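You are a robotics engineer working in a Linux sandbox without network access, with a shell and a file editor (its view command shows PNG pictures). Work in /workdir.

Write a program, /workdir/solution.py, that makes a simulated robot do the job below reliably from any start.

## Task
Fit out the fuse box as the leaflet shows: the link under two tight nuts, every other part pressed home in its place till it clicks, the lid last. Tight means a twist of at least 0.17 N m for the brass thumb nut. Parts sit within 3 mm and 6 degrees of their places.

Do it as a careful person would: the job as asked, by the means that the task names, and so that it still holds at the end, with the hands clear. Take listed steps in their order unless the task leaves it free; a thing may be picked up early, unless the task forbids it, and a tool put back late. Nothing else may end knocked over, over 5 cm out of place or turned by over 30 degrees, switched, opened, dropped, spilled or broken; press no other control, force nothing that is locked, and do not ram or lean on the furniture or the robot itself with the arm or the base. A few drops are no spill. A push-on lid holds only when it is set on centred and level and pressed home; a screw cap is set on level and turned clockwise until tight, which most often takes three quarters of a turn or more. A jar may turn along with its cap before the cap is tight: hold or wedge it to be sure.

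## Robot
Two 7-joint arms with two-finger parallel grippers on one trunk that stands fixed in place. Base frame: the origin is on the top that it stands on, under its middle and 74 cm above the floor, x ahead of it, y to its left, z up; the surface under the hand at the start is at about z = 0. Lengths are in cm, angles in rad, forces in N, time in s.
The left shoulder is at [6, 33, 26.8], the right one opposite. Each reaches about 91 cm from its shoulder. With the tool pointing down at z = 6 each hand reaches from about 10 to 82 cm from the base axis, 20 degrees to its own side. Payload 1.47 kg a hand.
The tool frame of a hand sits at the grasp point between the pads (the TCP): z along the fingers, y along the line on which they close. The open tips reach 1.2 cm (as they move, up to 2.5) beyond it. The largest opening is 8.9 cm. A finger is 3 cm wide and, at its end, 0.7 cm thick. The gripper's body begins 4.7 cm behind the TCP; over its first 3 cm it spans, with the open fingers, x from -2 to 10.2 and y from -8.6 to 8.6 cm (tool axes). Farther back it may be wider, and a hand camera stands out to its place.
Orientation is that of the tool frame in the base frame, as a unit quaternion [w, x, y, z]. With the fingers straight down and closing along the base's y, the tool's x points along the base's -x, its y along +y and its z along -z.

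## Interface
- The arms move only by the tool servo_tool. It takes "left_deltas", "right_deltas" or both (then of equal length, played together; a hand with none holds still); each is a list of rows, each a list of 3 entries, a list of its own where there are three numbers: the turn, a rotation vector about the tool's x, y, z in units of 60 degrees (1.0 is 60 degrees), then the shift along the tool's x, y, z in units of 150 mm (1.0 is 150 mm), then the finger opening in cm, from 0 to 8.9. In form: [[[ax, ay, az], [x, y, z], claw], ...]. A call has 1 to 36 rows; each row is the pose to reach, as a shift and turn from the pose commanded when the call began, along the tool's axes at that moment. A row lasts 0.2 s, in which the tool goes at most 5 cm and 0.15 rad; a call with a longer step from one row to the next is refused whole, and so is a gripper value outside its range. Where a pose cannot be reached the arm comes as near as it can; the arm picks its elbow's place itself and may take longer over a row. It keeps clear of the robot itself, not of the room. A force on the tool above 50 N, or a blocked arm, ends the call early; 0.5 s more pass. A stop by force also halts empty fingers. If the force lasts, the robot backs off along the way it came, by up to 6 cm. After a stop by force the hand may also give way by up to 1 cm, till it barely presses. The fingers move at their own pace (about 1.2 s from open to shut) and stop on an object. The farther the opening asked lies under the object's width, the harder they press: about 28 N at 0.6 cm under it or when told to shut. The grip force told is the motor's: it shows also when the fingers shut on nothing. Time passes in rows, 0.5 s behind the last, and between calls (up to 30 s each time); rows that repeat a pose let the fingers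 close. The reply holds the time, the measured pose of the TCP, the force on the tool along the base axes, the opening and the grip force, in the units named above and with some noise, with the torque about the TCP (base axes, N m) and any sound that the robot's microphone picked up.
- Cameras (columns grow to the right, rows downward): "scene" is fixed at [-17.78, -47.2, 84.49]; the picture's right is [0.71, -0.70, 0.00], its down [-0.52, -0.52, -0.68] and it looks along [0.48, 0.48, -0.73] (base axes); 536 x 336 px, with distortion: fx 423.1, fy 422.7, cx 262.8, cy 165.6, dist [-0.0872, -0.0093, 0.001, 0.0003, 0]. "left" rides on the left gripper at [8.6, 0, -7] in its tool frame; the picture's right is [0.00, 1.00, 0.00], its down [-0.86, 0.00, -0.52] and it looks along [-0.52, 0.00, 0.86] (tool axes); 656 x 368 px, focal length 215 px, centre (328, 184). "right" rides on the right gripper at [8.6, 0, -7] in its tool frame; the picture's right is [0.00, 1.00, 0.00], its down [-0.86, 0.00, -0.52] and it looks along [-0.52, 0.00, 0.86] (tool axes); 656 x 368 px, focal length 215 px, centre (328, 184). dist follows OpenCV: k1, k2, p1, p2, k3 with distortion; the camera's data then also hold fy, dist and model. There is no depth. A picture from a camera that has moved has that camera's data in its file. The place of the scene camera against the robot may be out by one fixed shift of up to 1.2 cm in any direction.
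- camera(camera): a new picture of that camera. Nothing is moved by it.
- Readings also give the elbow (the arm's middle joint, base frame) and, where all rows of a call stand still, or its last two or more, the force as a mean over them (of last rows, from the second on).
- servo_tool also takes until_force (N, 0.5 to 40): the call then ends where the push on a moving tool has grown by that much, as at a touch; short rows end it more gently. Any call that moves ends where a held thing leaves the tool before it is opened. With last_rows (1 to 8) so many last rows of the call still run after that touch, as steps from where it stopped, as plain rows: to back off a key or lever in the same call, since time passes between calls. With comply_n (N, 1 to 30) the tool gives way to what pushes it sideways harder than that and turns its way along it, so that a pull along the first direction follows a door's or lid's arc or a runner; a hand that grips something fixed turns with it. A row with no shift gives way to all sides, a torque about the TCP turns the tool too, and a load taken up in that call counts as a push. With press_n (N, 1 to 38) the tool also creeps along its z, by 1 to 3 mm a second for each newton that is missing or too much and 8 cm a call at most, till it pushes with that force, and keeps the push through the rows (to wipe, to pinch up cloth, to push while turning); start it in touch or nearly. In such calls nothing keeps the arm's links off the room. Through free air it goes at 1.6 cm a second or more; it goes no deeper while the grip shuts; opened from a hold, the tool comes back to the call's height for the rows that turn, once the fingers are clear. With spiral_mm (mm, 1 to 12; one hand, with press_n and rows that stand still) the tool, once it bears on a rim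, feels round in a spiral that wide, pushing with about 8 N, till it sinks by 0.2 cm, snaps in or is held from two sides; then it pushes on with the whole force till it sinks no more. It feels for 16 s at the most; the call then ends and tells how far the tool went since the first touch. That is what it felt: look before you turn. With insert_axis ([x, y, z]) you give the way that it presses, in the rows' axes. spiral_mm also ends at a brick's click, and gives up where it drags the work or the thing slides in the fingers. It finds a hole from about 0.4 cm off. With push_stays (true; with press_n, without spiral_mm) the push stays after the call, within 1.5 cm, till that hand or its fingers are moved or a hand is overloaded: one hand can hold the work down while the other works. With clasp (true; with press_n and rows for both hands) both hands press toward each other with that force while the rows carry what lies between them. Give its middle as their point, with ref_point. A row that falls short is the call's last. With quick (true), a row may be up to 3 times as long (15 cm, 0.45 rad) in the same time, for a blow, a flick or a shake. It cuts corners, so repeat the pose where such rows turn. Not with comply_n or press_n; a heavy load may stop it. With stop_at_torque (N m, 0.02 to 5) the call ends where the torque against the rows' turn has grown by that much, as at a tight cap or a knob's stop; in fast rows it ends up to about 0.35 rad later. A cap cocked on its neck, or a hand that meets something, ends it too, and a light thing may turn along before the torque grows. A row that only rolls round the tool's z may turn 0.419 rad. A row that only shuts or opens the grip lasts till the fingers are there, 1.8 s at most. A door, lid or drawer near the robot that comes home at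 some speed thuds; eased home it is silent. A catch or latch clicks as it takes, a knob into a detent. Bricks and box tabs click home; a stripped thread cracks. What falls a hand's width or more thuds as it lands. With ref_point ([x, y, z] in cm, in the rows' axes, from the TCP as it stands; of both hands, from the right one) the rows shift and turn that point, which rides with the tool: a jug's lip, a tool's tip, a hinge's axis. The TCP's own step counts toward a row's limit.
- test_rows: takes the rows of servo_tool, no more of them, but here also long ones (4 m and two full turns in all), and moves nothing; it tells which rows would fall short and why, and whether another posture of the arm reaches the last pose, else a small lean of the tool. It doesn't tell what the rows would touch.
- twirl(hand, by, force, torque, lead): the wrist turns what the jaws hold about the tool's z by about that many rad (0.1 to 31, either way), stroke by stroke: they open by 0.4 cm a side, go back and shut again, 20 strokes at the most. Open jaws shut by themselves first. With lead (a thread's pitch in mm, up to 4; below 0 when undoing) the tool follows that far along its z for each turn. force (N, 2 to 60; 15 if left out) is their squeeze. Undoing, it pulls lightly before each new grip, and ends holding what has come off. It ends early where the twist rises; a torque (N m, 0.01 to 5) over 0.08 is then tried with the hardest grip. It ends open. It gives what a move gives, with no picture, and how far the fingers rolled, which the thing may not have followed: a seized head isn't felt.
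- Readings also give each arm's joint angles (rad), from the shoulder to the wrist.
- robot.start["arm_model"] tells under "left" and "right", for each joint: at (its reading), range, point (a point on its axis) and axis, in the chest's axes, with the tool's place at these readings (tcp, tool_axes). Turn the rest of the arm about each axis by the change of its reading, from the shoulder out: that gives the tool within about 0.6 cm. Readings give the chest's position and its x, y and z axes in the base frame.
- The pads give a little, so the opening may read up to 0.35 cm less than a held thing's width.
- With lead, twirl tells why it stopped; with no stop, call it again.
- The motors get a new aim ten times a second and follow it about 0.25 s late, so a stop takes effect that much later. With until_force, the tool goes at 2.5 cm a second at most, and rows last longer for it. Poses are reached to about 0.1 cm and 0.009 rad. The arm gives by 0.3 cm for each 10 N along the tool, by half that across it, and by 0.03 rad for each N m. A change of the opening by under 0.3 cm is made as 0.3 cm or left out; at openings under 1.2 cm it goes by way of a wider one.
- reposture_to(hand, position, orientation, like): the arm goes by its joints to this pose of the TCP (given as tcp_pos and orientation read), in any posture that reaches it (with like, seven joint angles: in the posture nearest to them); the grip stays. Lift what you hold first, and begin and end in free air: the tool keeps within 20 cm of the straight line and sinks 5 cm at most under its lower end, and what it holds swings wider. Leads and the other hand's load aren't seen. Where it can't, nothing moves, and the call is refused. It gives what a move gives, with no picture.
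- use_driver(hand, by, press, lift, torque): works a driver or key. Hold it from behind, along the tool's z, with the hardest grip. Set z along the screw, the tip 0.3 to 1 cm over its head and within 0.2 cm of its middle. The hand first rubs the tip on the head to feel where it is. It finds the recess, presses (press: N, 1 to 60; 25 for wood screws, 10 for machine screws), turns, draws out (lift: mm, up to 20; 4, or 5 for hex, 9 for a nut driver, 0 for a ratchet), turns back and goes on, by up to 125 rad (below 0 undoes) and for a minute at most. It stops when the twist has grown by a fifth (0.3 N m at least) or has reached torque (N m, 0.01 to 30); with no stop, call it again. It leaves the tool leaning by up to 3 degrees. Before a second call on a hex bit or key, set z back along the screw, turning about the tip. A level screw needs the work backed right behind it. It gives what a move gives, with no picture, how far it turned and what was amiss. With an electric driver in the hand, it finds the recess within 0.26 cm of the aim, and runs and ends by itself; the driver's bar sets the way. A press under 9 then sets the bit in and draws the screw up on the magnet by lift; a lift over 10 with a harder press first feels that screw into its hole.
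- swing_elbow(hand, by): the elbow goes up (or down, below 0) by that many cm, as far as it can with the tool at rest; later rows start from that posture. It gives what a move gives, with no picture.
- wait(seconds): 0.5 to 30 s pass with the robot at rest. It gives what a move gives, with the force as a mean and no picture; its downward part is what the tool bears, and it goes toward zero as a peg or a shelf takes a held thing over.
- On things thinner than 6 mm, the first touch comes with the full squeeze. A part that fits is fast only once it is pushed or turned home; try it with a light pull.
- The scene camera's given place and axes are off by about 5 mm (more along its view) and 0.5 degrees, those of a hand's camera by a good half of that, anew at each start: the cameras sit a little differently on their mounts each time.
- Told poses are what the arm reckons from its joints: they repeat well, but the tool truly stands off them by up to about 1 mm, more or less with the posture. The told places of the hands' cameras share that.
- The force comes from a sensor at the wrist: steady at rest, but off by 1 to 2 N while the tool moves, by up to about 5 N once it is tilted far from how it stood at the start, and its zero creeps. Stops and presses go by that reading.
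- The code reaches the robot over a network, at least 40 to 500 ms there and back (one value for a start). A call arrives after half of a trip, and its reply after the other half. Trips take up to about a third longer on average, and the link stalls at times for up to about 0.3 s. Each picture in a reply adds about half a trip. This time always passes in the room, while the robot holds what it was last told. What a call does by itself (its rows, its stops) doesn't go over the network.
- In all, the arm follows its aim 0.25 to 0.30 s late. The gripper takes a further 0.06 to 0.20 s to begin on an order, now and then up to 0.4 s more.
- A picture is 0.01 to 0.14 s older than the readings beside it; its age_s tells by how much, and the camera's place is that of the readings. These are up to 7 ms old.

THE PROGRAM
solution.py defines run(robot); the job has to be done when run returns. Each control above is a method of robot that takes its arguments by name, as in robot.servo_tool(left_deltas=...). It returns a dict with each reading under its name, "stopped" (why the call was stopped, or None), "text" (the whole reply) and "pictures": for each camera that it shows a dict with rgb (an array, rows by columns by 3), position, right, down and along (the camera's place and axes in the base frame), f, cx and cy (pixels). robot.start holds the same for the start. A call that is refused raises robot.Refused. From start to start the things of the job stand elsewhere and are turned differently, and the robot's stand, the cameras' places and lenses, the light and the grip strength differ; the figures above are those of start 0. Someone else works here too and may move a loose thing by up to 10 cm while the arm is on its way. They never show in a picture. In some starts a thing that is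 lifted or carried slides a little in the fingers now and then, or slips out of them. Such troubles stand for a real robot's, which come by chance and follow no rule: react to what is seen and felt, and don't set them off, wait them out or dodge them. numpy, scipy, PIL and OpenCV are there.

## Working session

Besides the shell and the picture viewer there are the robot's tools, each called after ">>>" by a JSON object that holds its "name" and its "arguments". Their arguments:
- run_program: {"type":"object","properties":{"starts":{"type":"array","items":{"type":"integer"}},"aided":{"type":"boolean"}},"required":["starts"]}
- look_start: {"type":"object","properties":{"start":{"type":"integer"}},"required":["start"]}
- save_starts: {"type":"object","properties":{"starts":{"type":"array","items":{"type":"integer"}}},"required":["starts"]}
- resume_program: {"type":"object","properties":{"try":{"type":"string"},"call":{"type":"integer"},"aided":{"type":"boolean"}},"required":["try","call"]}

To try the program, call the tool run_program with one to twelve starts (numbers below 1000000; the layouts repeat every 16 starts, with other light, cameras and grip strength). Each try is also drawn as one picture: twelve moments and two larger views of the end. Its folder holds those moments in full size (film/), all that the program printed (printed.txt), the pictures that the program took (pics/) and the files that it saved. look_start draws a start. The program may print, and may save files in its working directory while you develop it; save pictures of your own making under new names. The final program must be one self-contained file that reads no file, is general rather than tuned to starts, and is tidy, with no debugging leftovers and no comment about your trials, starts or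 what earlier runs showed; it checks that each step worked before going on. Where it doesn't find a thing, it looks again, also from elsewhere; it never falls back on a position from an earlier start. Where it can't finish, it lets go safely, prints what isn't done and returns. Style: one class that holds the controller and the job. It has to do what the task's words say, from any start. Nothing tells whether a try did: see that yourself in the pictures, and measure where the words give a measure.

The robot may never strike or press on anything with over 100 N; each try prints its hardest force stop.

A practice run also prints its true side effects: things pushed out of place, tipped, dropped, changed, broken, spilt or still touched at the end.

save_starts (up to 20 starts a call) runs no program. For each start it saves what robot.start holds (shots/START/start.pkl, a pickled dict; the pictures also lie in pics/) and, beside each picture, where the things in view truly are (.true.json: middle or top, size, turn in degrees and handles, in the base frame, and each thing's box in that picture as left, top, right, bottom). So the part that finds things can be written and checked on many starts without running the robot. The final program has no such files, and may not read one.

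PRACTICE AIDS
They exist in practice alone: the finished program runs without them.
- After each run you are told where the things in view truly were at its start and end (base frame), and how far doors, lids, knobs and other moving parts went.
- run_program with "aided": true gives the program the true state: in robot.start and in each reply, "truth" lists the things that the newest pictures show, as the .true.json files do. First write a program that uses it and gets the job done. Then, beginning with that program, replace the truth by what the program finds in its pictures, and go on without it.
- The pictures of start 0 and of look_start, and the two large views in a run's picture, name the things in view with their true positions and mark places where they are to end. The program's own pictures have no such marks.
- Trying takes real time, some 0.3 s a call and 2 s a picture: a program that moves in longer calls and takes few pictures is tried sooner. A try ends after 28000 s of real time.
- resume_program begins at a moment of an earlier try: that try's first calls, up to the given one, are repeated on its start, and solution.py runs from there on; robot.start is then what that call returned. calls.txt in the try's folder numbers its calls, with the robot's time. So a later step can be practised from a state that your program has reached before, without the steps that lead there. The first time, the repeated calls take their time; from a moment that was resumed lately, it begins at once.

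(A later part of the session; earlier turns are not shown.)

```bash
cd /workdir && sed -n '142,205p' runs/059_start148/log.txt | cut -c1-210; echo; awk -F'[][ ]' '$2>=1240' runs/059_start148/log.txt | cut -c1-200; echo; grep -n "STOPPED" runs/059_start171/log.txt | cut -c1-250;  awk -F'[][ ]' '$2>=1165 || ($2>=1040 && $2<=1075)' runs/059_start171/log.txt | cut -c1-200
```

```text
[479 t1346] review purple relay purple relay 0.24 0.24 [ 48.43 -13.7    1.38] [-0.  1.  0.]
[479 t1346] grasp purple relay right pass 2.22 3.95 [ 49.28 -13.37   2.86] [ 0.19  0.08 -0.98]
[483 t1356] closed 2.80 [-0.1 -0.9  0.8] 27.50
[492 t1372] held purple relay 62.85 22.54 [0.16 0.72] [-0.49 -0.05  1.66] [-0.   16.48  0.  ] ('err', [0.47, -0.06, 0.68], 91)
[495 t1380] closed 2.80 [-0.3 -0.5  1.9] 28.20
[505 t1400] held purple relay 17.99 1.61 [0.09 0.73] [-0.46  0.02 -0.03] [-0.    9.97 -0.  ] ('err', [0.18, -0.02, 0.49], 36)
[506 t1403] lower 6 1.80 [0.  0.  0.2] None None
[507 t1405] lower 5 0.68 [ 0.  -0.4  0.4] None None
[508 t1407] press 14 {} [ 39.74 -25.22   7.88] [-1.5  1.1 13.9] None
[508 t1407] gate 0.29
[509 t1410] press 28 {} [ 39.74 -25.28   7.74] [-1.5  1.1 27.3] None
[510 t1412] press 1 {'comply_n': 1} [ 39.72 -25.23   7.74] [0.1 0.3 3.6] None
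[510 t1412] pressed 0.15 False
[516 t1424] press 36 {} [ 39.68 -25.68   9.83] [-0.8 -0.7 35.7] None
[516 t1424] pushed 1.23 False
[517 t1426] SETBACK the purple relay didn't click home
[530 t1451] spotted [('purple relay', [39.7, -24.4, 5.2], np.float64(0.21))] missing 0
[537 t1469] review purple relay purple relay 0.28 0.29 [ 39.73 -24.37   5.27] [-0.49 -0.04 -0.87]
[540 t1479] review purple relay purple relay 0.27 0.27 [ 39.7  -24.38   5.21] [-0.5  -0.03 -0.87]
[540 t1479] grasp purple relay right set 0.28 3.95 [ 39.59 -25.99   7.99] [ 0.03  0.5  -0.87]
[544 t1492] closed 2.80 [ 0.2 -1.5  1.1] 27.70
[553 t1508] held purple relay 58.63 44.95 [0.23 0.97] [0.06 0.03 0.06] [-0.   -3.23  0.  ] ('err', [-0.04, 0.02, 0.02], 2)
[554 t1511] lower 6 1.77 [ 0.1 -1.3  0.5] None None
[555 t1514] lower 5 1.08 [-0.1 -1.1  1.5] None stopped in row 6 
[556 t1516] press 14 {} [ 39.85 -25.23   8.69] [ 0.  -0.9 11.5] None
[556 t1516] gate 1.07
[557 t1518] press 1 {'comply_n': 1} [ 39.55 -25.37   8.68] [ 0.2 -1.2  0.6] None
[559 t1520] lower 6 1.78 [ 0.  -1.4  0.7] None None
[560 t1522] lower 3 1.08 [-0.1 -1.3  1.1] None stopped in row 5 
[561 t1540] press 12 {'spiral_mm': 5} [ 39.07 -24.97   8.66] [ 3.6 -4.   7.4] None
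[561 t1540] spiral 1.04 None
[562 t1542] press 1 {'comply_n': 1} [ 39.1  -24.93   8.67] [-0.1 -1.9  2.1] None
[562 t1542] SETBACK the purple relay doesn't go into its place
[572 t1562] held purple relay 63.52 60.14 [0.23 0.97] [-0.   -0.04 -0.03] [-0.   -0.02 -0.  ] ('err', [0.08, 0.01, 0.01], 1)
[573 t1565] lower 6 1.87 [ 0.  -1.2  0.8] None None
[574 t1567] lower 5 1.07 [-0.1 -1.2  1.6] None stopped in row 7 
[575 t1570] press 14 {} [ 39.91 -25.21   8.65] [ 0.3 -1.4 11.5] None
[575 t1570] gate 1.07
[576 t1572] press 1 {'comply_n': 1} [ 39.62 -25.33   8.73] [ 0.2 -1.3  0.8] None
[578 t1574] lower 6 1.64 [ 0.  -1.4  0.5] None None
[579 t1576] lower 3 1.09 [-0.2 -1.2  1.5] None stopped in row 5 
[580 t1594] press 12 {'spiral_mm': 5} [ 39.6  -24.73   8.61] [-0.1  0.8  6.7] None
[580 t1594] spiral 1.03 None
[581 t1596] press 1 {'comply_n': 1} [ 39.57 -24.79   8.77] [-0.1 -1.4  0.8] None
[581 t1596] SETBACK the purple relay doesn't go into its place
[590 t1615] aside purple relay [25.63  3.    5.59] [-0.87  0.   -0.5 ] [ 4.22 26.64]
[603 t1640] review purple relay purple relay 0.26 0.26 [30.87  2.93  1.83] [-0.  0.  1.]
[606 t1652] review purple relay purple relay 0.26 0.28 [30.85  2.91  1.83] [-0. -0.  1.]
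[606 t1652] grasp purple relay left pass 3.87 3.95 [31.3   2.36  3.02] [-0.32  0.39 -0.87]
[610 t1662] closed 2.80 [-0.6  0.2  1. ] 27.40
[618 t1679] held purple relay 66.95 31.00 [0.27 0.88] [ 0.06 -0.04  0.13] [ 0.   -0.13 -0.  ] ('err', [0.05, 0.1, -0.01], 77)
[621 t1686] closed 2.80 [-0.4 -1.5  1.4] 27.70
[630 t1709] REFUSED reposture_to it found no way there; nothing moved left [26.153826232237165, -18.603104279333568, 17.836737260915992]
[635 t1717] held purple relay 62.01 33.93 [0.23 0.94] [0.17 0.   0.04] [ 0.  -1.3 -0. ] ('err', [-0.03, 0.01, 0.11], 0)
[636 t1720] lower 6 1.80 [-0.6 -1.5  1.1] None None
[637 t1723] lower 5 0.80 [-0.3 -3.2  4.3] None None
[638 t1725] press 14 {} [ 39.77 -25.33   8.06] [-0.9 -2.4 10.2] None
[638 t1725] gate 0.48
[639 t1727] press 28 {} [ 39.78 -25.3    7.47] [-0.9 -2.  25.6] snap
[640 t1730] press 1 {'comply_n': 1} [ 39.76 -25.31   7.48] [0.9 0.9 1. ] None
[640 t1730] pressed -0.10 True
[652 t1754] review red fuse red fuse 0.34 0.27 [ 20.35 -58.25   0.43] [0. 1. 0.]
[652 t1754] grasp red fuse right pass 1.64 4.04 [ 19.49 -58.4    2.6 ] [ 0. -0. -1.]
[656 t1763] closed 2.92 [-0.4 -1.8  1.1] 27.90

[1240 t3017] held blue fuse 37.12 32.09 [0.26 0.82] [-0.09 -0.04 -0.07] [-0.   -1.52  0.  ] ('err', [-0.01, 0.03, -0.02], 2)
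[1241 t3020] lower 6 1.81 [-0.9 -0.9  0.9] None None
[1242 t3023] lower 5 0.86 [-0.5 -0.6  1.3] None stopped in row 7 
[1243 t3026] press 14 {} [ 30.57 -20.23   7.72] [-3.1 -0.2 11.8] None
[1243 t3026] gate 0.45
[1244 t3028] press 28 {} [ 30.61 -20.27   7.21] [-0.8 -1.7 27.4] snap
[1245 t3030] press 1 {'comply_n': 1} [ 30.56 -20.29   7.23] [ 2.5 -2.1  0.6] None
[1245 t3030] pressed -0.04 True
[1254 t3050] review lid lid 0.17 0.18 [46.8  17.03  3.3 ] [-0.  0. -1.]
[1254 t3050] grasp lid left set 0.32 3.84 [46.8  17.03  7.65] [ 0.  0. -1.]
[1258 t3060] closed 1.60 [-1.7  0.9  6.2] 27.90
[1259 t3060] STOPPED servo_tool stopped in row 5 (left hand): the held thing left the tool; the commanded pose is now the measured one
[1260 t3064] SETBACK the lid has left the left hand
[1266 t3074] spotted [('lid', [46.4, 17.1, 3.3], np.float64(0.17))] missing 0
[1271 t3090] review lid lid 0.17 0.16 [46.34 17.08  3.3 ] [-0.  0. -1.]
[1271 t3090] grasp lid left set 0.32 3.84 [46.34 17.08  7.65] [ 0.  0. -1.]
[1274 t3098] closed 1.60 [-1.8  1.1  6.6] 27.90
[1282 t3111] held lid 10.82 -25.66 [0.17 0.53] [0.04 0.05 0.02] [ 0.   -0.26  0.  ] ('err', [-0.78, 0.21, -6.64], 1)
[1283 t3116] lower 6 1.76 [-0.1  0.4 -0.6] None None
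[1284 t3118] lower 5 0.63 [ 0.   0.4 -0.9] None None
[1285 t3120] press 14 {} [ 34.98 -17.02  10.06] [-0.5  2.1 10.9] None
[1285 t3120] gate -0.06
[1286 t3123] press 28 {} [ 34.96 -16.97   9.96] [-0.9  3.  25.9] snap
[1287 t3125] press 1 {'comply_n': 1} [ 34.96 -16.96   9.96] [ 1.3 -1.8  0.5] None
[1287 t3125] pressed -0.16 True

178:[606 t1451] STOPPED servo_tool stopped in row 5 (right hand): the held thing left the tool; the commanded pose is now the measured one
307:[1058 t2275] STOPPED servo_tool stopped in row 13 (right hand): the force on the tool passed its limit at 50 N (the readings are from after the stop); the commanded pose is now the measured one
326:[1120 t2388] STOPPED reposture_to stopped (right hand): the held thing left the tool; the commanded pose is now the measured one
345:[1177 t2500] STOPPED reposture_to stopped (left hand): the held thing left the tool; the commanded pose is now the measured one
[1040 t2238] review red fuse red fuse 0.38 0.34 [ 38.35 -14.52   1.17] [0.01 1.   0.  ]
[1049 t2256] review red fuse red fuse 0.41 0.37 [ 38.33 -14.5    1.16] [ 0.01  1.   -0.04]
[1049 t2256] SETBACK the right hand can't grip the red fuse
[1051 t2260] drag red fuse [ 38.33 -14.5    1.16] right [-0.52 -1.93  0.  ] [ 0.  0. -1.]
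[1057 t2275] press 5.00 {'comply_n': 9} [ 37.88 -14.27   4.13] [0.2 0.1 5.1] None
[1058 t2275] STOPPED servo_tool stopped in row 13 (right hand): the force on the tool passed its limit at 50 N (the readings are from after the stop); the commanded pose is now the measured one
[1058 t2278] dragged [-0.39 -1.34  0.02] [ 0.8 -0.4  0.4] stopped in row 13 (right hand): the force on the tool passed its limit at 50 N (the readings are from after the stop); the commanded pose is n
[1066 t2294] spotted [('red fuse', [38.0, -16.3, 0.8], np.float64(0.29))] missing 0
[1074 t2307] review red fuse red fuse 0.30 0.30 [ 37.98 -16.26   0.79] [0.26 0.96 0.  ]
[1074 t2307] grasp red fuse right pass 3.92 4.04 [ 38.67 -17.12   3.22] [ 0.07  0.26 -0.96]
[1171 t2490] review lid lid 0.16 0.17 [31.47 33.49  3.3 ] [-0.  0. -1.]
[1171 t2490] grasp lid left set 0.38 3.84 [31.47 33.49  7.65] [-0.  0. -1.]
[1175 t2499] closed 1.60 [ 0.8  0.5 -0.8] 25.10
[1177 t2500] STOPPED reposture_to stopped (left hand): the held thing left the tool; the commanded pose is now the measured one
[1178 t2504] SETBACK the lid has left the left hand
[1186 t2519] spotted [('lid', [40.3, 10.4, 6.2], np.float64(0.3))] missing 0
[1193 t2543] review lid lid 0.26 0.12 [40.39 10.41  6.19] [-0.    0.29 -0.96]
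[1193 t2543] grasp lid left set 0.45 3.84 [40.55 11.66 10.35] [-0.04 -0.29 -0.96]
[1197 t2554] closed 1.60 [ 0.7  0.5 -0.8] 24.90
[1205 t2564] held lid 36.47 -18.20 [0.14 0.65] [-0.09 -0.03  0.14] [ 0.   -0.49 -0.  ] ('err', [-0.94, 0.28, -6.56], 0)
[1206 t2568] lower 6 1.73 [ 0.9  0.3 -2.4] None None
[1207 t2571] lower 5 0.62 [ 0.3 -0.2 -2.4] None None
[1208 t2572] press 14 {} [34.96 -2.01 10.15] [-0.2  1.7 10.6] None
[1208 t2572] gate 0.03
[1209 t2575] press 28 {} [34.93 -2.   10.04] [ 0.3 -0.6 25.2] snap
[1210 t2577] press 1 {'comply_n': 1} [34.93 -2.   10.04] [ 1.4 -0.8  2.9] None
[1210 t2577] pressed -0.08 True
```

```bash
cd /workdir && cat src/a_geom.py src/b_models.py
```

```text
"""Fit out the fuse box with two arms.

Loose parts lie on their sides. One hand picks a part up by its edges and hands it to the
other, which takes it by its top and presses it into its socket. Everything is found by fitting
solid models to pictures of the hand cameras, which are calibrated on the box at the start.

Lengths are in cm. A pose is a 4 x 4 matrix. A part's own frame has its origin in the middle of
its top, z toward its pins and x along its socket's slots.
"""
import collections
import contextlib
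import functools
import itertools
from types import SimpleNamespace

import cv2
import numpy as np
from scipy.optimize import least_squares
from scipy.spatial.transform import Rotation

HANDS = ("left", "right")
SIDE = {"left": 1.0, "right": -1.0}
OTHER = {"left": "right", "right": "left"}
X, Y, Z = np.eye(3)
WIDE = 8.9


# ---------------------------------------------------------------------------------- poses

def pose(rotation=None, position=None):
    result = np.eye(4)
    if rotation is not None:
        result[:3, :3] = rotation
    if position is not None:
        result[:3, 3] = position
    return result


def shift(x=0.0, y=0.0, z=0.0):
    return pose(position=(x, y, z))


def turn(axis, degrees):
    return pose(cv2.Rodrigues(np.asarray(axis, float) * np.radians(degrees))[0])


def nudge(change):
    """The pose made of a shift and a rotation vector."""
    return pose(cv2.Rodrigues(np.array(change[3:6], float))[0], change[:3])


def inverse(frame):
    return pose(frame[:3, :3].T, -frame[:3, :3].T @ frame[:3, 3])


def place(frame, points):
    return np.asarray(points, float) @ frame[:3, :3].T + frame[:3, 3]


def unit(vector):
    vector = np.asarray(vector, float)
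    return vector / np.maximum(np.linalg.norm(vector, axis=-1, keepdims=True), 1e-9)


def axes(z_axis, x_hint, position=None):
    """The pose with this z whose x is as near to the hint as it can be."""
    z_axis = unit(z_axis)
    y_axis = unit(np.cross(z_axis, x_hint))
    return pose(np.column_stack([np.cross(y_axis, z_axis), y_axis, z_axis]), position)


def rotation_vector(frame):
    return Rotation.from_matrix(frame[:3, :3]).as_rotvec()


def gap(first, second):
    """Distance and angle (degrees) between two poses."""
    cosine = (np.trace(first[:3, :3].T @ second[:3, :3]) - 1) / 2
    return np.linalg.norm(first[:3, 3] - second[:3, 3]), np.degrees(np.arccos(np.clip(cosine, -1, 1)))


def within(first, second, distance, degrees):
    return max(np.divide(gap(first, second), (distance, degrees))) < 1


def line(start, end, step):
    """Poses at even steps on the straight way from one pose to another, as many as one call takes at most."""
    change = inverse(start) @ end
    change = np.r_[change[:3, 3], rotation_vector(change)]
    count = min(34, int(max(np.linalg.norm(change[:3]) / step, np.linalg.norm(change[3:]) / 0.13)) + 1)
    return [start @ nudge(change * i / count) for i in range(1, count + 1)]


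DOWN = turn(Y, 180)
CAMERA = shift(8.6, 0, -7) @ axes((-0.518, 0, 0.855), Y)


def upright(position, yaw=0.0, pitch=0.0):
    """A tool pose with the fingers down; pitch swings them forward, away from the camera."""
    return shift(*position) @ turn(Z, yaw) @ turn(Y, -pitch) @ DOWN


def heading(tool):
    """The yaw with which upright gives a pose like this one."""
    return np.degrees(np.arctan2(-tool[0, 1], tool[1, 1]))


def looking_at(target, distance, yaw, slant):
    """The tool pose whose camera sees the target from that far, slanted from straight above."""
    tool = upright(target, yaw, slant - 31.2)
    return shift(*(-tool[:3, :3] @ (CAMERA[:3, 3] + distance * CAMERA[:3, 2]))) @ tool


# --------------------------------------------------------------------------------- solids

def prism(outline, z_range, material=None, smooth=False):
    """A convex solid along z over a counterclockwise outline."""
    outline = np.asarray(outline, float)
    sides = np.roll(outline, -1, axis=0) - outline
    normals = unit(np.column_stack([sides[:, 1], -sides[:, 0], np.zeros(len(sides))]))
    offsets = np.r_[(normals[:, :2] * outline).sum(1), -z_range[0], z_range[1]]
    corners = np.vstack([np.column_stack([outline, np.full(len(outline), z)]) for z in z_range])
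    return SimpleNamespace(normals=np.vstack([normals, -Z, Z]), offsets=offsets, corners=corners,
                           material=material, smooth=smooth)


def block(x_range, y_range, z_range, material=None):
    (x0, x1), (y0, y1) = sorted(x_range), sorted(y_range)
    return prism([(x0, y0), (x1, y0), (x1, y1), (x0, y1)], sorted(z_range), material)


def slab(width, depth, z_range, material=None, x=0.0, y=0.0):
    return block((x - width / 2, x + width / 2), (y - depth / 2, y + depth / 2), z_range, material)


def rod(radius, z_range, material=None, x=0.0, y=0.0, sides=16):
    angles = np.arange(sides) * 2 * np.pi / sides
    outline = np.column_stack([x + radius * np.cos(angles), y + radius * np.sin(angles)])
    return prism(outline, z_range, material, smooth=True)


def moved(solids, frame):
    result = []
    for solid in solids:
        normals = solid.normals @ frame[:3, :3].T
        result.append(SimpleNamespace(
            normals=normals, offsets=solid.offsets + normals @ frame[:3, 3],
            corners=place(frame, solid.corners), material=solid.material, smooth=solid.smooth))
    return result


def clearance(points, solids):
    """For each point, a lower bound of its distance to the solids (below 0 inside one)."""
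    result = np.full(len(points), 99.0)
    for solid in solids:
        result = np.minimum(result, (points @ solid.normals.T - solid.offsets).max(1))
    return result


def hidden(points, eye, solids):
    """Whether an opaque solid lies between the eye and each point."""
    rays = points - eye
    limit = 1 - 0.03 / np.linalg.norm(rays, axis=1)
    result = np.zeros(len(points), bool)
    for solid in (solid for solid in solids if solid.material != "clear"):
        rate = rays @ solid.normals.T
        rate[np.abs(rate) < 1e-9] = 1e-9
        cut = (solid.offsets - solid.normals @ eye) / rate
        enter = np.where(rate < 0, cut, 0).max(1)
        leave = np.where(rate > 0, cut, np.inf).min(1)
        result |= (enter < leave) & (enter < limit)
    return result


def spaced(start, end, step):
    """The middles of equal pieces of a line, and the length of one piece."""
    length = np.linalg.norm(end - start)
    count = max(1, round(length / step))
    return start + (end - start) * ((np.arange(count) + 0.5) / count)[:, None], length / count


def face_samples(solid, step):
    """Rows of point, normal and area that cover a prism."""
    count = len(solid.corners) // 2
    low, high = solid.corners[:count], solid.corners[count:]
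    rows = []
    for i in range(count):
        spots, width = spaced(low[i], low[(i + 1) % count], step)
        rises, height = spaced(np.zeros(3), high[i] - low[i], step)
        rows += [[*(p + rise), *solid.normals[i], width * height] for p in spots for rise in rises]
    least, size = low.min(0), np.ptp(low, axis=0)
    spots, width = spaced(least, least + X * size[0], step)
    across, depth = spaced(np.zeros(3), Y * size[1], step)
    for point in (p + offset for p in spots for offset in across):
        if (solid.normals[:count] @ point < solid.offsets[:count]).all():
            rows.append([*point, *-Z, width * depth])
            rows.append([*(point + high[0] - low[0]), *Z, width * depth])
    return np.array(rows)


def edge_samples(solid, step):
    """Rows of point, direction, both faces' normals, length and sharpness along a prism's edges."""
    count = len(solid.corners) // 2
    low, high = solid.corners[:count], solid.corners[count:]
    rows = []
    for i in range(count):
        j = (i + 1) % count
        for start, end, other, sharp in ((low[i], low[j], -Z, True), (high[i], high[j], Z, True),
                                         (low[j], high[j], solid.normals[j], not solid.smooth)):
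            spots, length = spaced(start, end, step)
            rows += [[*p, *unit(end - start), *solid.normals[i], *other, length, sharp] for p in spots]
    return np.array(rows)


def shape(solids, step=0.4, **properties):
    """A model of a thing: its solids, with samples of their outer faces and edges."""
    faces, edges, materials = [], [], []
    for solid in solids:
        others = [other for other in solids if other is not solid]
        rows = face_samples(solid, step)
        faces.append(rows[clearance(rows[:, :3], others) > 0.01])
        rows = edge_samples(solid, step)
        alike = [other for other in others if other.material == solid.material]
        edges.append(rows[(clearance(rows[:, :3], alike) > 0.02) & (clearance(rows[:, :3], others) > -0.005)])
        materials += [solid.material] * len(faces[-1])
    corners = np.vstack([solid.corners for solid in solids])
    low, high = corners.min(0), corners.max(0)
    return SimpleNamespace(solids=solids, faces=np.vstack(faces), edges=np.vstack(edges), materials=materials,
                           corners=corners, middle=(low + high) / 2, size=high - low,
                           hull=block(*zip(low, high)), **properties)


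# ------------------------------------------------------------------------------ the robot

def tip_reach(opening):
    """How far the fingertips reach beyond the TCP; they swing on links."""
    return np.sqrt(5.5 ** 2 - (opening / 2 - 0.9) ** 2) - 3.0


def finger_solids(opening):
    inner, tip = opening / 2, tip_reach(opening)
    pieces = ((1.5, 0.0, 0.7, 0.0, 5.2), (0.65, 0.7, 1.3, 0.9, 4.2), (1.5, 0.4, 1.9, 3.9, 6.0),
              (1.0, 1.2, 3.5, 5.0, 8.0))
    return [block((-half, half), (side * (inner + y0), side * (inner + y1)), (tip - z0, tip - z1), "black")
            for side in (-1, 1) for half, y0, y1, z0, z1 in pieces]


def hand_solids(opening):
    return finger_solids(opening) + [slab(4.0, 7.0, (-7.7, -4.7)), slab(7.0, 11.0, (-15.0, -7.7)),
                                     slab(3.6, 3.6, (-10.2, -6.2), x=9.3)]


@functools.cache
def hand_spheres(opening):
    """Rows of centre and radius that cover a hand, finely at the fingertips."""
    inner, tip = opening / 2, tip_reach(opening)
    rows = []
    for side in (-1, 1):
        rows += [(x, side * (inner + y), tip - z, 0.0) for x in np.linspace(-1.5, 1.5, 7) for y in (0, 0.35, 0.7)
                 for z in (0, 0.45, 0.9, 1.5, 2.2, 3.0)]
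        rows += [(x, side * (inner + 1.3), tip - z, 0.0) for x in (-0.65, 0, 0.65) for z in (0.9, 1.5, 2.2, 3.0)]
        rows += [(x, side * (inner + 1.1), tip - 4.6, 0.8) for x in (-0.8, 0.8)]
        rows += [(0, side * (inner + 2.6), tip - 6.1, 1.1), (0, side * (inner / 2 + 5), -6.8, 1.8),
                 (0, side * 1.5, -6.7, 2.1), (0, side * 2.0, -10.5, 3.9), (0, side * 5.0, -16.5, 2.0)]
    rows += [(9.2, 0, -8.0, 2.4), (6.5, 0, -10.8, 1.3), (-5.2, 0, -10.5, 2.4),
             (0, 0, -15, 4.3), (0, 0, -20, 4.5), (0, 0, -25, 5.0)]
    return np.array(rows)


def body_spheres(opening):
    """The spheres of a hand without its fingertips."""
    spheres = hand_spheres(round(opening, 1))
    return spheres[spheres[:, 3] > 0]


def arm_chain(model, chest):
    """An arm's joints in the base frame."""
    low, high = np.array(model["range"]).T
    joint_axes = unit(model["axis"])
    return SimpleNamespace(
        at=np.array(model["at"]), low=low + 0.08, high=high - 0.08, axes=joint_axes,
        points=np.array(model["point"]) + chest, cross=np.cross(np.eye(3), joint_axes[:, None]),
        tool=axes(model["tool_axes"][2], model["tool_axes"][0], np.array(model["tcp"]) + chest))


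def forward(chain, angles):
    """The tool's pose, and each joint's point and axis."""
    change = (angles - chain.at)[:, None, None]
    turns = np.eye(3) + np.sin(change) * chain.cross + (1 - np.cos(change)) * chain.cross @ chain.cross
    rotation, position = np.eye(3), np.zeros(3)
    points, joint_axes = np.empty((7, 3)), np.empty((7, 3))
    for i in range(7):
        points[i], joint_axes[i] = rotation @ chain.points[i] + position, rotation @ chain.axes[i]
        rotation = rotation @ turns[i]
        position = points[i] - rotation @ chain.points[i]
    return pose(rotation, position) @ chain.tool, points, joint_axes


def converge(chain, target, angles, slack=0.0, elbow_up=0.0):
    """Damped least squares toward the target, with the joints' ranges widened by slack; the angles and what is left."""
    low, high = chain.low - slack, chain.high + slack
    for _ in range(40):
        tool, points, joint_axes = forward(chain, angles)
        error = np.r_[(target[:3, 3] - tool[:3, 3]) / 30, rotation_vector(target @ inverse(tool))]
        jacobian = np.vstack([np.cross(joint_axes, tool[:3, 3] - points).T / 30, joint_axes.T])
        free = np.ones(7)
        for _ in range(2):
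            active = jacobian * free
            solver = active.T @ np.linalg.inv(active @ active.T + 3e-4 * np.eye(6))
            wish = -elbow_up * angles * (np.arange(7) == 2) * free
            step = solver @ (error - active @ wish) + wish
            free = free * ~(((angles >= high) & (step > 0)) | ((angles <= low) & (step < 0)))
        angles = np.clip(angles + step * min(1.0, 0.5 / max(np.abs(step).max(), 1e-9)), low, high)
        if np.abs(step).max() < 3e-3:
            break
    return angles, np.linalg.norm(error)


def posture(chain, side, target):
    """Joint angles with the elbow up that reach the target, or None."""
    wrist = place(target, (0, 0, -22)) - chain.points[0]
    angles = np.array([-side * np.arctan2(wrist[1], wrist[0]), 0.0, 0.0, 1.9, 0.0, 1.2, 0.0])
    roll = forward(chain, angles)[0][:3, :3].T @ target[:3, 0]
    angles[6] = side * -np.arctan2(roll[1], roll[0])
    wrist_only = np.eye(7)[6]
    angles, _ = converge(chain, target, angles, 9 * wrist_only, 0.5)
    angles[6] = np.clip((angles[6] + np.pi) % (2 * np.pi) - np.pi, chain.low[6] + 0.05, chain.high[6] - 0.05)
    angles, error = converge(chain, target, angles, -0.05 * wrist_only, 0.5)
    return angles if error < 4e-3 else None


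def pieces(chain, start, end):
    """Postures that cut an even turning of the joints into pieces in which the tool goes fairly straight."""
    for count in (1, 2, 3, 4):
        path = np.array([forward(chain, angles)[0][:3, 3] for angles in np.linspace(start, end, 4 * count + 1)])
        straight = np.vstack([np.linspace(one, two, 4, endpoint=False) for one, two in zip(path[::4], path[4::4])])
        bulge = path[:-1] - straight
        if np.linalg.norm(bulge, axis=1).max() < 15 and bulge[:, 2].min() > -3.5:
            break
    return np.linspace(start, end, count + 1)[1:]


def strain(angles):
    """How awkward a posture is: 0 unless the arm leans far back, folds up, stretches or twists its elbow aside."""
    return np.maximum(0, [-0.8 - angles[1], angles[3] - 2.95, 1.0 - angles[3], abs(angles[2]) - 0.3]) @ (4, 10, 5, 2)


def arm_spheres(chain, angles):
    """Spheres over the upper arm, and spheres over the forearm and wrist."""
    _, points, _ = forward(chain, angles)
    upper = [(*(points[1] + share * (points[3] - points[1])), 7.5) for share in (0, 0.33, 0.66, 1)]
    fore = [(*(points[3] + share * (points[4] - points[3])), 7.0) for share in (0.25, 0.5, 0.75, 1)]
    return np.array(upper), np.array(fore)


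def sphere_gap(first, second):
    distances = np.linalg.norm(first[:, None, :3] - second[None, :, :3], axis=2)
    return (distances - first[:, None, 3] - second[None, :, 3]).min()


def carried(frame, spheres):
    return np.column_stack([place(frame, spheres[:, :3]), spheres[:, 3]])


def room_left(spheres, solids):
    """The least distance of the spheres from the solids."""
    return (clearance(spheres[:, :3], solids) - spheres[:, 3]).min()


ROBOT_SOLIDS = [rod(5.2, (0, 11)), slab(14.0, 5.0, (7, 12), x=-1.5), slab(14.0, 5.0, (10, 80), x=-5.0)] + [
    solid for y in (-33, 33)
    for solid in (rod(6.6, (0, 1.5), x=6, y=y), rod(5.0, (0, 18), x=6, y=y), slab(8, 6, (0, 6), x=-1, y=y))]
KEEP_OUT = ROBOT_SOLIDS + [rod(7.0, (3.35, 18), x=7.5, y=y) for y in (-33, 33)]


# ------------------------------------------------------------------- the box and its parts

FLOOR = 3.53
FUSE_SOCKETS = [(x, 8.8 - 2.4 * i) for x in (0.3, -4.5) for i in range(6)]
RELAY_SOCKETS = [(4.7, 8.0 - 4.0 * i) for i in range(5)]
STUDS = [(0.42, -7.38), (-4.58, -7.38)]
SLOTS = np.array([(x, y, FLOOR, 1.3) for x, y in FUSE_SOCKETS]
                 + [(x, y + side, FLOOR, 1.1) for x, y in RELAY_SOCKETS for side in (-0.8, 0.8)])
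BOX_SOLIDS = [slab(18.0, 24.9, (0, 0.8), "plate"), slab(14.8, 21.1, (0, 2.45), "black"),
              slab(13.8, 20.0, (0, 3.5), "black"), block((-6.3, 6.5), (-4.1, 9.8), (0, 4.1), "black"),
              block((2.9, 6.5), (-9.8, 9.8), (0, 4.1), "black")] + [
    solid for x, y in STUDS for solid in (rod(0.85, (0, 4.6), "black", x, y), rod(0.3, (0, 6.15), "gold", x, y))]
BOX_MARKINGS = ([slab(2 * half + 0.3, 0.7, (3.4, FLOOR), None, x, y) for x, y, _, half in SLOTS]
                + [slab(1.3, 7.0, (0.7, 0.82), None, x=-8.2)]
                + [rod(0.45, (0.7, 0.9), None, x, y) for x in (-8.1, 8.1) for y in (-11.5, 11.5)])
TABLE = block((-50, 150), (-150, 150), (-5, 0))
WALL = block((39.5, 60), (-150, 150), (0, 150))

# Hue (degrees), saturation and brightness against the lit table, each with its spread.
COLOURS = {
    "table": (240, 110, 0.02, 0.035, 0.85, 0.26),
    "white": (240, 110, 0.03, 0.035, 0.95, 0.32),
    "silver": (240, 110, 0.04, 0.05, 0.98, 0.42),
    "black": (240, 110, 0.08, 0.10, 0.25, 0.38),
    "grey": (218, 12, 0.11, 0.04, 0.50, 0.18),
    "clear": (227, 15, 0.055, 0.025, 0.95, 0.18),
    "cream": (48, 8, 0.12, 0.05, 0.92, 0.26),
    "plate": (24, 8, 0.28, 0.12, 0.39, 0.30),
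    "gold": (45, 3, 0.50, 0.13, 0.88, 0.42),
    "copper": (21, 3, 0.45, 0.08, 0.85, 0.32),
    "brown": (20, 4, 0.45, 0.13, 0.48, 0.28),
    "purple": (266, 6, 0.49, 0.10, 0.70, 0.28),
    "red": (2, 3, 0.71, 0.12, 0.68, 0.30),
    "orange": (25, 3, 0.80, 0.11, 0.85, 0.22),
    "yellow": (48, 3, 0.82, 0.10, 0.92, 0.20),
    "green": (139, 6, 0.58, 0.11, 0.58, 0.22),
    "blue": (221, 5, 0.70, 0.11, 0.76, 0.22),
}


def part(solids, marks, grip, depth, rolls=(0,), leans=(), step=0.4):
    """A part whose first solid is its body; set in, it is held along the axis grip, that deep from its top.

    Rolls are the turns about its own axis with which it may lie; leans are its slopes when it rests on its edge.
    """
    return shape(solids, step, marks=marks, grip=grip, depth=depth, rolls=rolls, leans=leans, round=solids[0].smooth)


def blades(start, material):
    return [slab(0.8, 0.1, (start, start + 1.24), material, x=x) for x in (-0.8, 0.8)]


def pins(start):
    return [slab(0.64, 0.1, (start, start + 1.12), "gold", x, y) for x in (-0.65, 0.65) for y in (-0.8, 0.8)]


SHAPES = {
    **{f"{colour} fuse": part([slab(2.84, 0.86, (0, 2.14), colour)] + blades(2.14, "silver"), (colour,), Y, 0.9,
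                              leans=(0,)) for colour in ("red", "orange", "yellow", "green", "blue")},
    **{f"{colour} relay": part([slab(2.75, 2.75, (0, 2.55), colour)] + pins(2.55), (colour, "gold"), X, 1.1, (0, 90))
       for colour in ("brown", "white", "black", "purple")},
    "flasher": part([rod(1.4, (0, 2.45), "silver"), rod(1.42, (2.45, 2.85), "black")] + pins(2.85),
                    ("silver", "gold"), X, 1.2, (0, 45, 90, 135)),
    "puller": part([slab(1.5, 0.8, (0, 2.13), "white"), slab(2.85, 0.9, (2.13, 2.83), "white")] + blades(2.83, "white"),
                   ("white",), Y, 1.3, leans=(17,)),
    "link": part([slab(2.1, 1.7, (0, 1.38), "red"), slab(4.0, 1.35, (1.38, 1.58), "copper")]
                 + [rod(0.96, (1.37, 1.59), "copper", x) for x in (-2.5, 2.5)]
                 + [rod(0.35, (1.35, 1.61), None, x) for x in (-2.5, 2.5)], ("copper",), Y, 1.2),
    "nut": part([rod(1.12, (0, 1.12), "gold"), rod(0.66, (1.11, 1.5), "gold"), rod(0.3, (-0.01, 1.51))],
                ("gold",), Y, 0.9, step=0.25),
    "lid": part([slab(1.44, 5.9, (0, 1.7), "grey"), slab(14.25, 20.6, (1.7, 6.6), "clear")],
                ("grey",), X, 1.45, step=0.6),
}
HANDLE = shape([slab(1.44, 5.9, (0, 1.7))], 0.4)
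PALE = ("white relay", "flasher", "puller")
STANDING = ("link", "nut", "lid")


class Step:
    """A part's place: its kind, and its pose in the box's frame when its body rests at that height."""

    def __init__(self, kind, x, y, base):
        model = SHAPES[kind]
        length = model.size[2] if kind in STANDING else max(
            solid.corners[:, 2].max() for solid in model.solids if np.ptp(solid.corners[:, 1]) > 0.5)
        self.kind, self.seat = kind, shift(x, y, base + length) @ DOWN


def row(kinds, sockets):
    return [Step(kind, *socket, 3.62) for kind, socket in zip(kinds, sockets) if kind]


# The leaflet's steps in their order; each row of sockets runs from left to right.
LEAFLET_STEPS = [
    [Step("link", *np.mean(STUDS, axis=0), 4.6)],
    [Step("nut", *stud, 4.9) for stud in STUDS],
    row(("brown relay", "white relay", "flasher", "black relay", "purple relay"), RELAY_SOCKETS),
    row(("red fuse", "yellow fuse", "green fuse", "blue fuse", "orange fuse", "puller"), FUSE_SOCKETS[:6]),
    row(("green fuse", "orange fuse", None, "yellow fuse", "red fuse", "blue fuse"), FUSE_SOCKETS[6:]),
    [Step("lid", 0.0, 0.0, 2.45)],
]


def rack_shape(width, depth, places, sides, length, kinds):
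    """A rack with the places at which parts of some kinds may stand in its slots."""
    return shape([slab(width, depth, (0, 1.65), "cream")]
                 + [slab(length, 0.3, (-0.01, 1.0), None, x, y + side) for x, y in places for side in sides],
                 0.7, places=places, kinds=kinds)


def drawing(x, y, height=4.6, width=7.2, angle=12, material=None):
    """The outline of one of the leaflet's pictures."""
    return moved([slab(height, width, (-0.02, 0.04), material)], shift(x, y) @ turn(Z, angle))[0]


# What stands about the box: each shape with its usual pose in the box's frame.
RACKS = [(rack_shape(10.0, 16.8, list(itertools.product((-2.5, 2.5), np.arange(-7, 7.1, 2.8))), (0,), 2.6,
                     ("fuse", "puller")), shift(-4.1, -27.0, 1.65) @ DOWN),
         (rack_shape(4.4, 23.0, [(0, 4.6 * i) for i in range(-2, 3)], (-0.8, 0.8), 2.2, ("relay", "flasher")),
          shift(8.9, -28.5, 1.65) @ DOWN)]
LEAFLET = (shape([slab(18.0, 42.2, (0, 0.05), "white", x=-9.5), drawing(-5.0, -13.4, 6.9, 9.6, 0, "black"),
                  drawing(-5.2, 0.0, 5.6, 8.8, 12, "black"), drawing(-4.4, 13.3), drawing(-13.0, 13.4),
                  drawing(-13.0, 0.0), drawing(-13.0, -13.8)], 1.0),
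           shift(18.6, 0, 0) @ turn(Y, -59.5) @ DOWN)
LEAFLET_STAND = block((-32, 0), (-21.4, 21.4), (-0.1, 14))
```

```bash
cd /workdir && cat src/c_views.py; sed -n 1,95p src/d_fit.py
```

```text
# -------------------------------------------------------------------------------- pictures

def project(view, points):
    """Pixel columns and rows of points; points behind the camera fall far outside."""
    local = (np.asarray(points, float) - view.frame[:3, 3]) @ view.frame[:3, :3]
    depth = local[..., 2:]
    return np.where(depth > 0.5, local[..., :2] / np.maximum(depth, 0.5) * view.focal + view.centre, -999.0)


def on_level(view, pixels, height):
    """Where the rays of pixels meet a level plane."""
    flat = (np.asarray(pixels, float) - view.centre) / view.focal
    rays = np.concatenate([flat, np.ones_like(flat[..., :1])], -1) @ view.frame[:3, :3].T
    eye = view.frame[:3, 3]
    return eye + rays * ((height - eye[2]) / np.minimum(rays[..., 2:], -1e-3))


def lookup(image, pixels):
    """The image at a grid of pixels, interpolated; 0 outside."""
    return cv2.remap(image, pixels.astype(np.float32), None, cv2.INTER_LINEAR)


def paint(canvas, view, solids, value, grow=0):
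    for solid in solids:
        local = place(inverse(view.frame), solid.corners)
        if local[:, 2].max() < 1:
            continue
        front, back = local[local[:, 2] >= 1], local[local[:, 2] < 1]
        share = (front[:, None, 2:] - 1) / (front[:, None, 2:] - back[None, :, 2:])
        local = np.vstack([front, (front[:, None] + share * (back[None] - front[:, None])).reshape(-1, 3)])
        pixels = local[:, :2] / local[:, 2:] * view.focal + view.centre
        hull = cv2.convexHull(np.round(pixels * 4).astype(np.int32))
        cv2.fillConvexPoly(canvas, hull, value, shift=2)
        if grow:
            cv2.polylines(canvas, [hull], True, value, 2 * grow, shift=2)


def make_view(picture, hand, tool, opening):
    """A picture with its told place; the mask `open` leaves out the hand that carries the camera."""
    told = axes(picture["along"], picture["right"], picture["position"])
    view = SimpleNamespace(rgb=picture["rgb"], hand=hand, tool=tool, opening=opening, told=told, frame=told,
                           focal=picture["f"], centre=np.array([picture["cx"], picture["cy"]]) - 0.5, maps={})
    view.open = np.ones(view.rgb.shape[:2], np.float32)
    paint(view.open, view, moved(hand_solids(opening)[:-1], tool), 0.0, grow=9)
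    return view


def tone(view):
    """A view's colours against those of the lit table."""
    return view.rgb / view.white


def table_colour(views):
    """The colour of the bare, lit table as these pictures show it."""
    colours = []
    for view in views:
        rows, columns = np.nonzero(view.open[::6, ::6])
        spots = on_level(view, np.column_stack([columns, rows]) * 6, 0.0)
        near = (np.abs(spots[:, 0] - 30) < 20) & (np.abs(spots[:, 1]) < 45)
        colours.append(cv2.blur(view.rgb, (3, 3))[::6, ::6][rows[near], columns[near]])
    colours = np.vstack(colours).astype(float)
    brightness = colours.sum(1)
    low, high = np.percentile(brightness, (50, 85))
    return np.median(colours[(brightness >= low) & (brightness <= high)], axis=0).astype(np.float32)


def level_grid(frame, half_x, half_y, step):
    """Points on the x-y plane of a frame, with x along the rows."""
    xs, ys = (np.arange(-round(half / step), round(half / step) + 1) * step for half in (half_x, half_y))
    grid = np.stack(np.broadcast_arrays(xs[:, None], ys[None, :], 0.0), -1)
    return place(frame, grid)


def mosaic(views, grid, images):
    """The mean of some images, one for each view, at the points of a grid."""
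    total, count = 0.0, 1e-3
    for view, image in zip(views, images):
        pixels = project(view, grid)
        total = total + lookup(image * view.open, pixels)
        count = count + lookup(view.open, pixels)
    return (total / count).astype(np.float32)


def slot_distance(points, half_length):
    """How far points lie outside the gold frame of a slot at the origin."""
    return np.maximum(np.abs(points[..., 0]) - half_length, np.abs(points[..., 1]) - 0.2)


def correlate(image, pattern, noise):
    """Normalised correlation that stays low where the image is flatter than the noise."""
    pattern = (pattern - pattern.mean()).astype(np.float32)
    flat = np.full_like(pattern, 1 / pattern.size)
    mean, square = (cv2.matchTemplate(power, flat, cv2.TM_CCORR) for power in (image, image ** 2))
    spread = np.sqrt(np.maximum(square - mean ** 2, 0) + noise ** 2)
    return cv2.matchTemplate(image, pattern, cv2.TM_CCORR) / (spread * pattern.std() * pattern.size)


def locate_box(views):
    """The rough pose of the box, from its gold slots on a dark ground; None if it isn't seen."""
    def dark(view):
        return (cv2.blur(tone(view)[..., 2], (7, 7)) < 0.5).astype(np.float32)

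    def gold(view):
        return np.clip(tone(view) @ np.float32([0.5, 0.5, -1]), 0, 0.25) * dark(view)

    step = 0.2
    grid = level_grid(shift(38, 0, FLOOR), 32, 60, step)
    darkness, glint = (cv2.GaussianBlur(mosaic(views, grid, map(feature, views)), (0, 0), 1.0)
                       for feature in (dark, gold))
    best = (0.85, None)
    for yaw in np.arange(-30, 30.1, 1.5):
        local = level_grid(turn(Z, -yaw), 12, 15, step)
        bars = np.min([slot_distance(local - slot[:3], slot[3]) for slot in SLOTS], axis=0)
        plate = (np.abs(local[..., 0]) < 8.2) & (np.abs(local[..., 1]) < 11.4)
        match = (correlate(glint, cv2.GaussianBlur((bars < 0.1).astype(np.float32), (0, 0), 1.5), 0.005)
                 + correlate(darkness, plate.astype(float), 0.1))
        row, column = np.unravel_index(match.argmax(), match.shape)
        if match.max() > best[0]:
            x, y, _ = grid[row + plate.shape[0] // 2, column + plate.shape[1] // 2]
            best = (match.max(), shift(x, y) @ turn(Z, yaw))
    return best[1]


def measure_slots(view, box, reach):
    """The slots that the view shows clearly within reach of their expected places, and their pixels."""
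    step = 0.04
    image = np.sqrt(view.rgb[..., :2].astype(np.float32).sum(2))
    matches = []
    for slot in SLOTS:
        pattern = np.exp(-(slot_distance(level_grid(np.eye(4), 1.6, 0.52, step), slot[3]) / 0.12) ** 2)
        grid = level_grid(box @ shift(*slot[:3]), 1.6 + reach, 0.52 + reach, step)
        matches.append(correlate(lookup(image, project(view, grid)), pattern, 0.1))
    offsets = level_grid(np.eye(4), reach, reach, step)
    common = offsets.reshape(-1, 3)[cv2.GaussianBlur(np.sum(np.maximum(matches, 0), axis=0), (0, 0), 2).argmax()]
    near = np.abs(offsets - common).max(2) < 0.35
    found, pixels = [], []
    for slot, match in zip(SLOTS, matches):
        peak = np.max(match * near)
        if peak > 0.55:
            weights = np.maximum(match - 0.9 * peak, 0) * near
            offset = np.tensordot(weights, offsets, 2) / weights.sum()
            found.append(slot[:3])
            pixels.append(project(view, place(box, slot[:3] + offset)))
    return np.reshape(found, (-1, 3)), np.reshape(pixels, (-1, 2))


def solve_mounts(views, sightings, box):
    """The box's pose, and for each hand its camera's error and the bias of its told place."""
    spread = np.r_[np.tile([0.3, 0.3, 0.5, 0.007, 0.007, 0.007, 0.06, 0.06, 0.06], 2), 2, 2, 0.05, 0.1,
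                   np.tile([0.025, 0.025, 0.02, 0.0007, 0.0007, 0.0007], len(views))]

    def unpack(scaled):
        values = scaled * spread
        mounts = {hand: nudge(values[9 * i:9 * i + 6]) for i, hand in enumerate(HANDS)}
        biases = {hand: shift(*values[9 * i + 6:9 * i + 9]) for i, hand in enumerate(HANDS)}
        return box @ nudge([*values[18:21], 0, 0, values[21]]), mounts, biases, values[22:].reshape(-1, 6)

    def misses(scaled):
        frame, mounts, biases, wobbles = unpack(scaled)
        rows = [scaled]
        for view, (slots, pixels), wobble in zip(views, sightings, wobbles):
            view.frame = biases[view.hand] @ view.told @ mounts[view.hand] @ nudge(wobble)
            rows.append((project(view, place(frame, slots)) - pixels).ravel() / 0.4)
        return np.concatenate(rows)

    solution = least_squares(misses, np.zeros(len(spread)), loss="soft_l1", max_nfev=25).x
    miss = np.median(np.abs(misses(solution)[len(spread):])) * 0.4
    return (*unpack(solution)[:3], miss)


# ------------------------------------------------------------------ fitting models to pictures

LEVELS = 48
EDGE_WAYS = 6
EDGE_WEIGHT = 5.0
DOUBT = 0.05
# Merits of a fit: above CLEAR a thing is surely there, above FAIR it is taken as found from afar, and pale things
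# on pale ground may get no more than FAINT.
CLEAR = 0.12
FAIR = 0.1
FAINT = 0.06


def first(row):
    return row[0]


def colour_table():
    """For each material, how likely it is at each colour bin."""
    level = ((np.arange(LEVELS, dtype=np.float32) + 0.5) / LEVELS) ** 2 * 2.2
    tones = np.stack(np.meshgrid(level, level, level, indexing="ij"), -1).reshape(-1, 1, 3)
    hue, saturation, value = cv2.cvtColor(tones, cv2.COLOR_RGB2HSV).reshape(-1, 3).T
    density = {}
    for name, (h, dh, s, ds, v, dv) in COLOURS.items():
        hue_spread = np.minimum(np.hypot(dh, 1.2 / (saturation * np.sqrt(value) + 1e-3)), 110)
        misses = ((((hue - h + 180) % 360 - 180) / hue_spread) ** 2 + ((saturation - s) / ds) ** 2
                  + (np.log(value / v) / dv) ** 2)
        density[name] = (1 + misses / 8) ** -5.5 / (hue_spread * ds * dv)
    total = sum(density.values()) + 0.004
    density["any"] = np.max(list(density.values()), axis=0) + 0.002
    return {name: (row / total).astype(np.float32) for name, row in density.items()}


LIKELIHOOD = colour_table()


def likely(view, material):
    """For each pixel, how likely it shows that material."""
    if "bins" not in view.maps:
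        smooth = cv2.GaussianBlur(tone(view), (0, 0), 0.6)
        steps = np.minimum(np.sqrt(smooth / 2.2) * LEVELS, LEVELS - 1).astype(np.int32)
        view.maps["bins"] = steps @ np.array([LEVELS ** 2, LEVELS, 1], np.int32)
        view.maps["glare"] = view.rgb.max(2) > 243
    result = LIKELIHOOD[material][view.maps["bins"]]
    return np.maximum(result, np.float32(0.3) * view.maps["glare"]) if material in ("gold", "copper") else result


def edge_maps(view):
    """How much of a sharp edge each pixel shows, for each direction across the edge."""
    if "edges" not in view.maps:
        image = cv2.GaussianBlur(np.sqrt(tone(view) + 0.02), (0, 0), 0.7)
        across, down = (cv2.Sobel(image, cv2.CV_32F, dx, 1 - dx, scale=1 / 8) for dx in (1, 0))
        maps = []
        for angle in np.arange(EDGE_WAYS) * np.pi / EDGE_WAYS:
            slope = np.sqrt(((across * float(np.cos(angle)) + down * float(np.sin(angle))) ** 2).mean(2))
            strength = np.log1p(slope / 0.012)
            maps.append((strength - cv2.GaussianBlur(strength, (0, 0), 3.0)) * view.open)
        view.maps["edges"] = np.clip(np.round(np.array(maps) * 50), -127, 127).astype(np.int8)
    return view.maps["edges"] * np.float32(0.008)


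def explained(view, known):
    """For each pixel, how likely it shows the table or the known solids."""
    total, covered = np.zeros_like(view.open), np.zeros_like(view.open)
    for material in {solid.material for solid in known}:
        mask = np.zeros_like(view.open)
        paint(mask, view, [solid for solid in known if solid.material == material], 1.0, grow=2)
        total += mask * (likely(view, material) if material else 1.0)
        covered = np.maximum(covered, mask)
    return np.minimum(total + (1 - cv2.erode(covered, np.ones((9, 9)))) * likely(view, "table"), 1)


def support(view, material, ground):
    """For each pixel, the log odds of the material against what is known to be there."""
    return np.log((likely(view, material) + DOUBT) / (ground + DOUBT)) * view.open


class Fitter:
    """Scores poses of one shape by the colours and edges that some views show around a spot."""

    def __init__(self, model, views, known, spot, grounds=None):
        self.model, self.views = model, views
        self.names = names = sorted({name for name in model.materials if name})
        self.layers = np.array([names.index(name) + EDGE_WAYS if name else -1 for name in model.materials])
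        grounds = grounds or [explained(view, known) for view in views]
        self.stacks = [np.vstack([*edge_maps(view), *(support(view, name, ground) for name in names)])
                       for view, ground in zip(views, grounds)]
        reach = np.linalg.norm(model.size) / 2 + 1.5
        sight_lines = [np.linspace(spot, view.frame[:3, 3], 16) for view in views]
        self.screens = [[solid for solid in known if clearance(ray, [solid]).min() < reach] for ray in sight_lines]
        self.rng = np.random.default_rng(0)

    def samples(self, frame):
        """For each view, the model's points that it sees, with their layers and weights."""
        model, result = self.model, []
```

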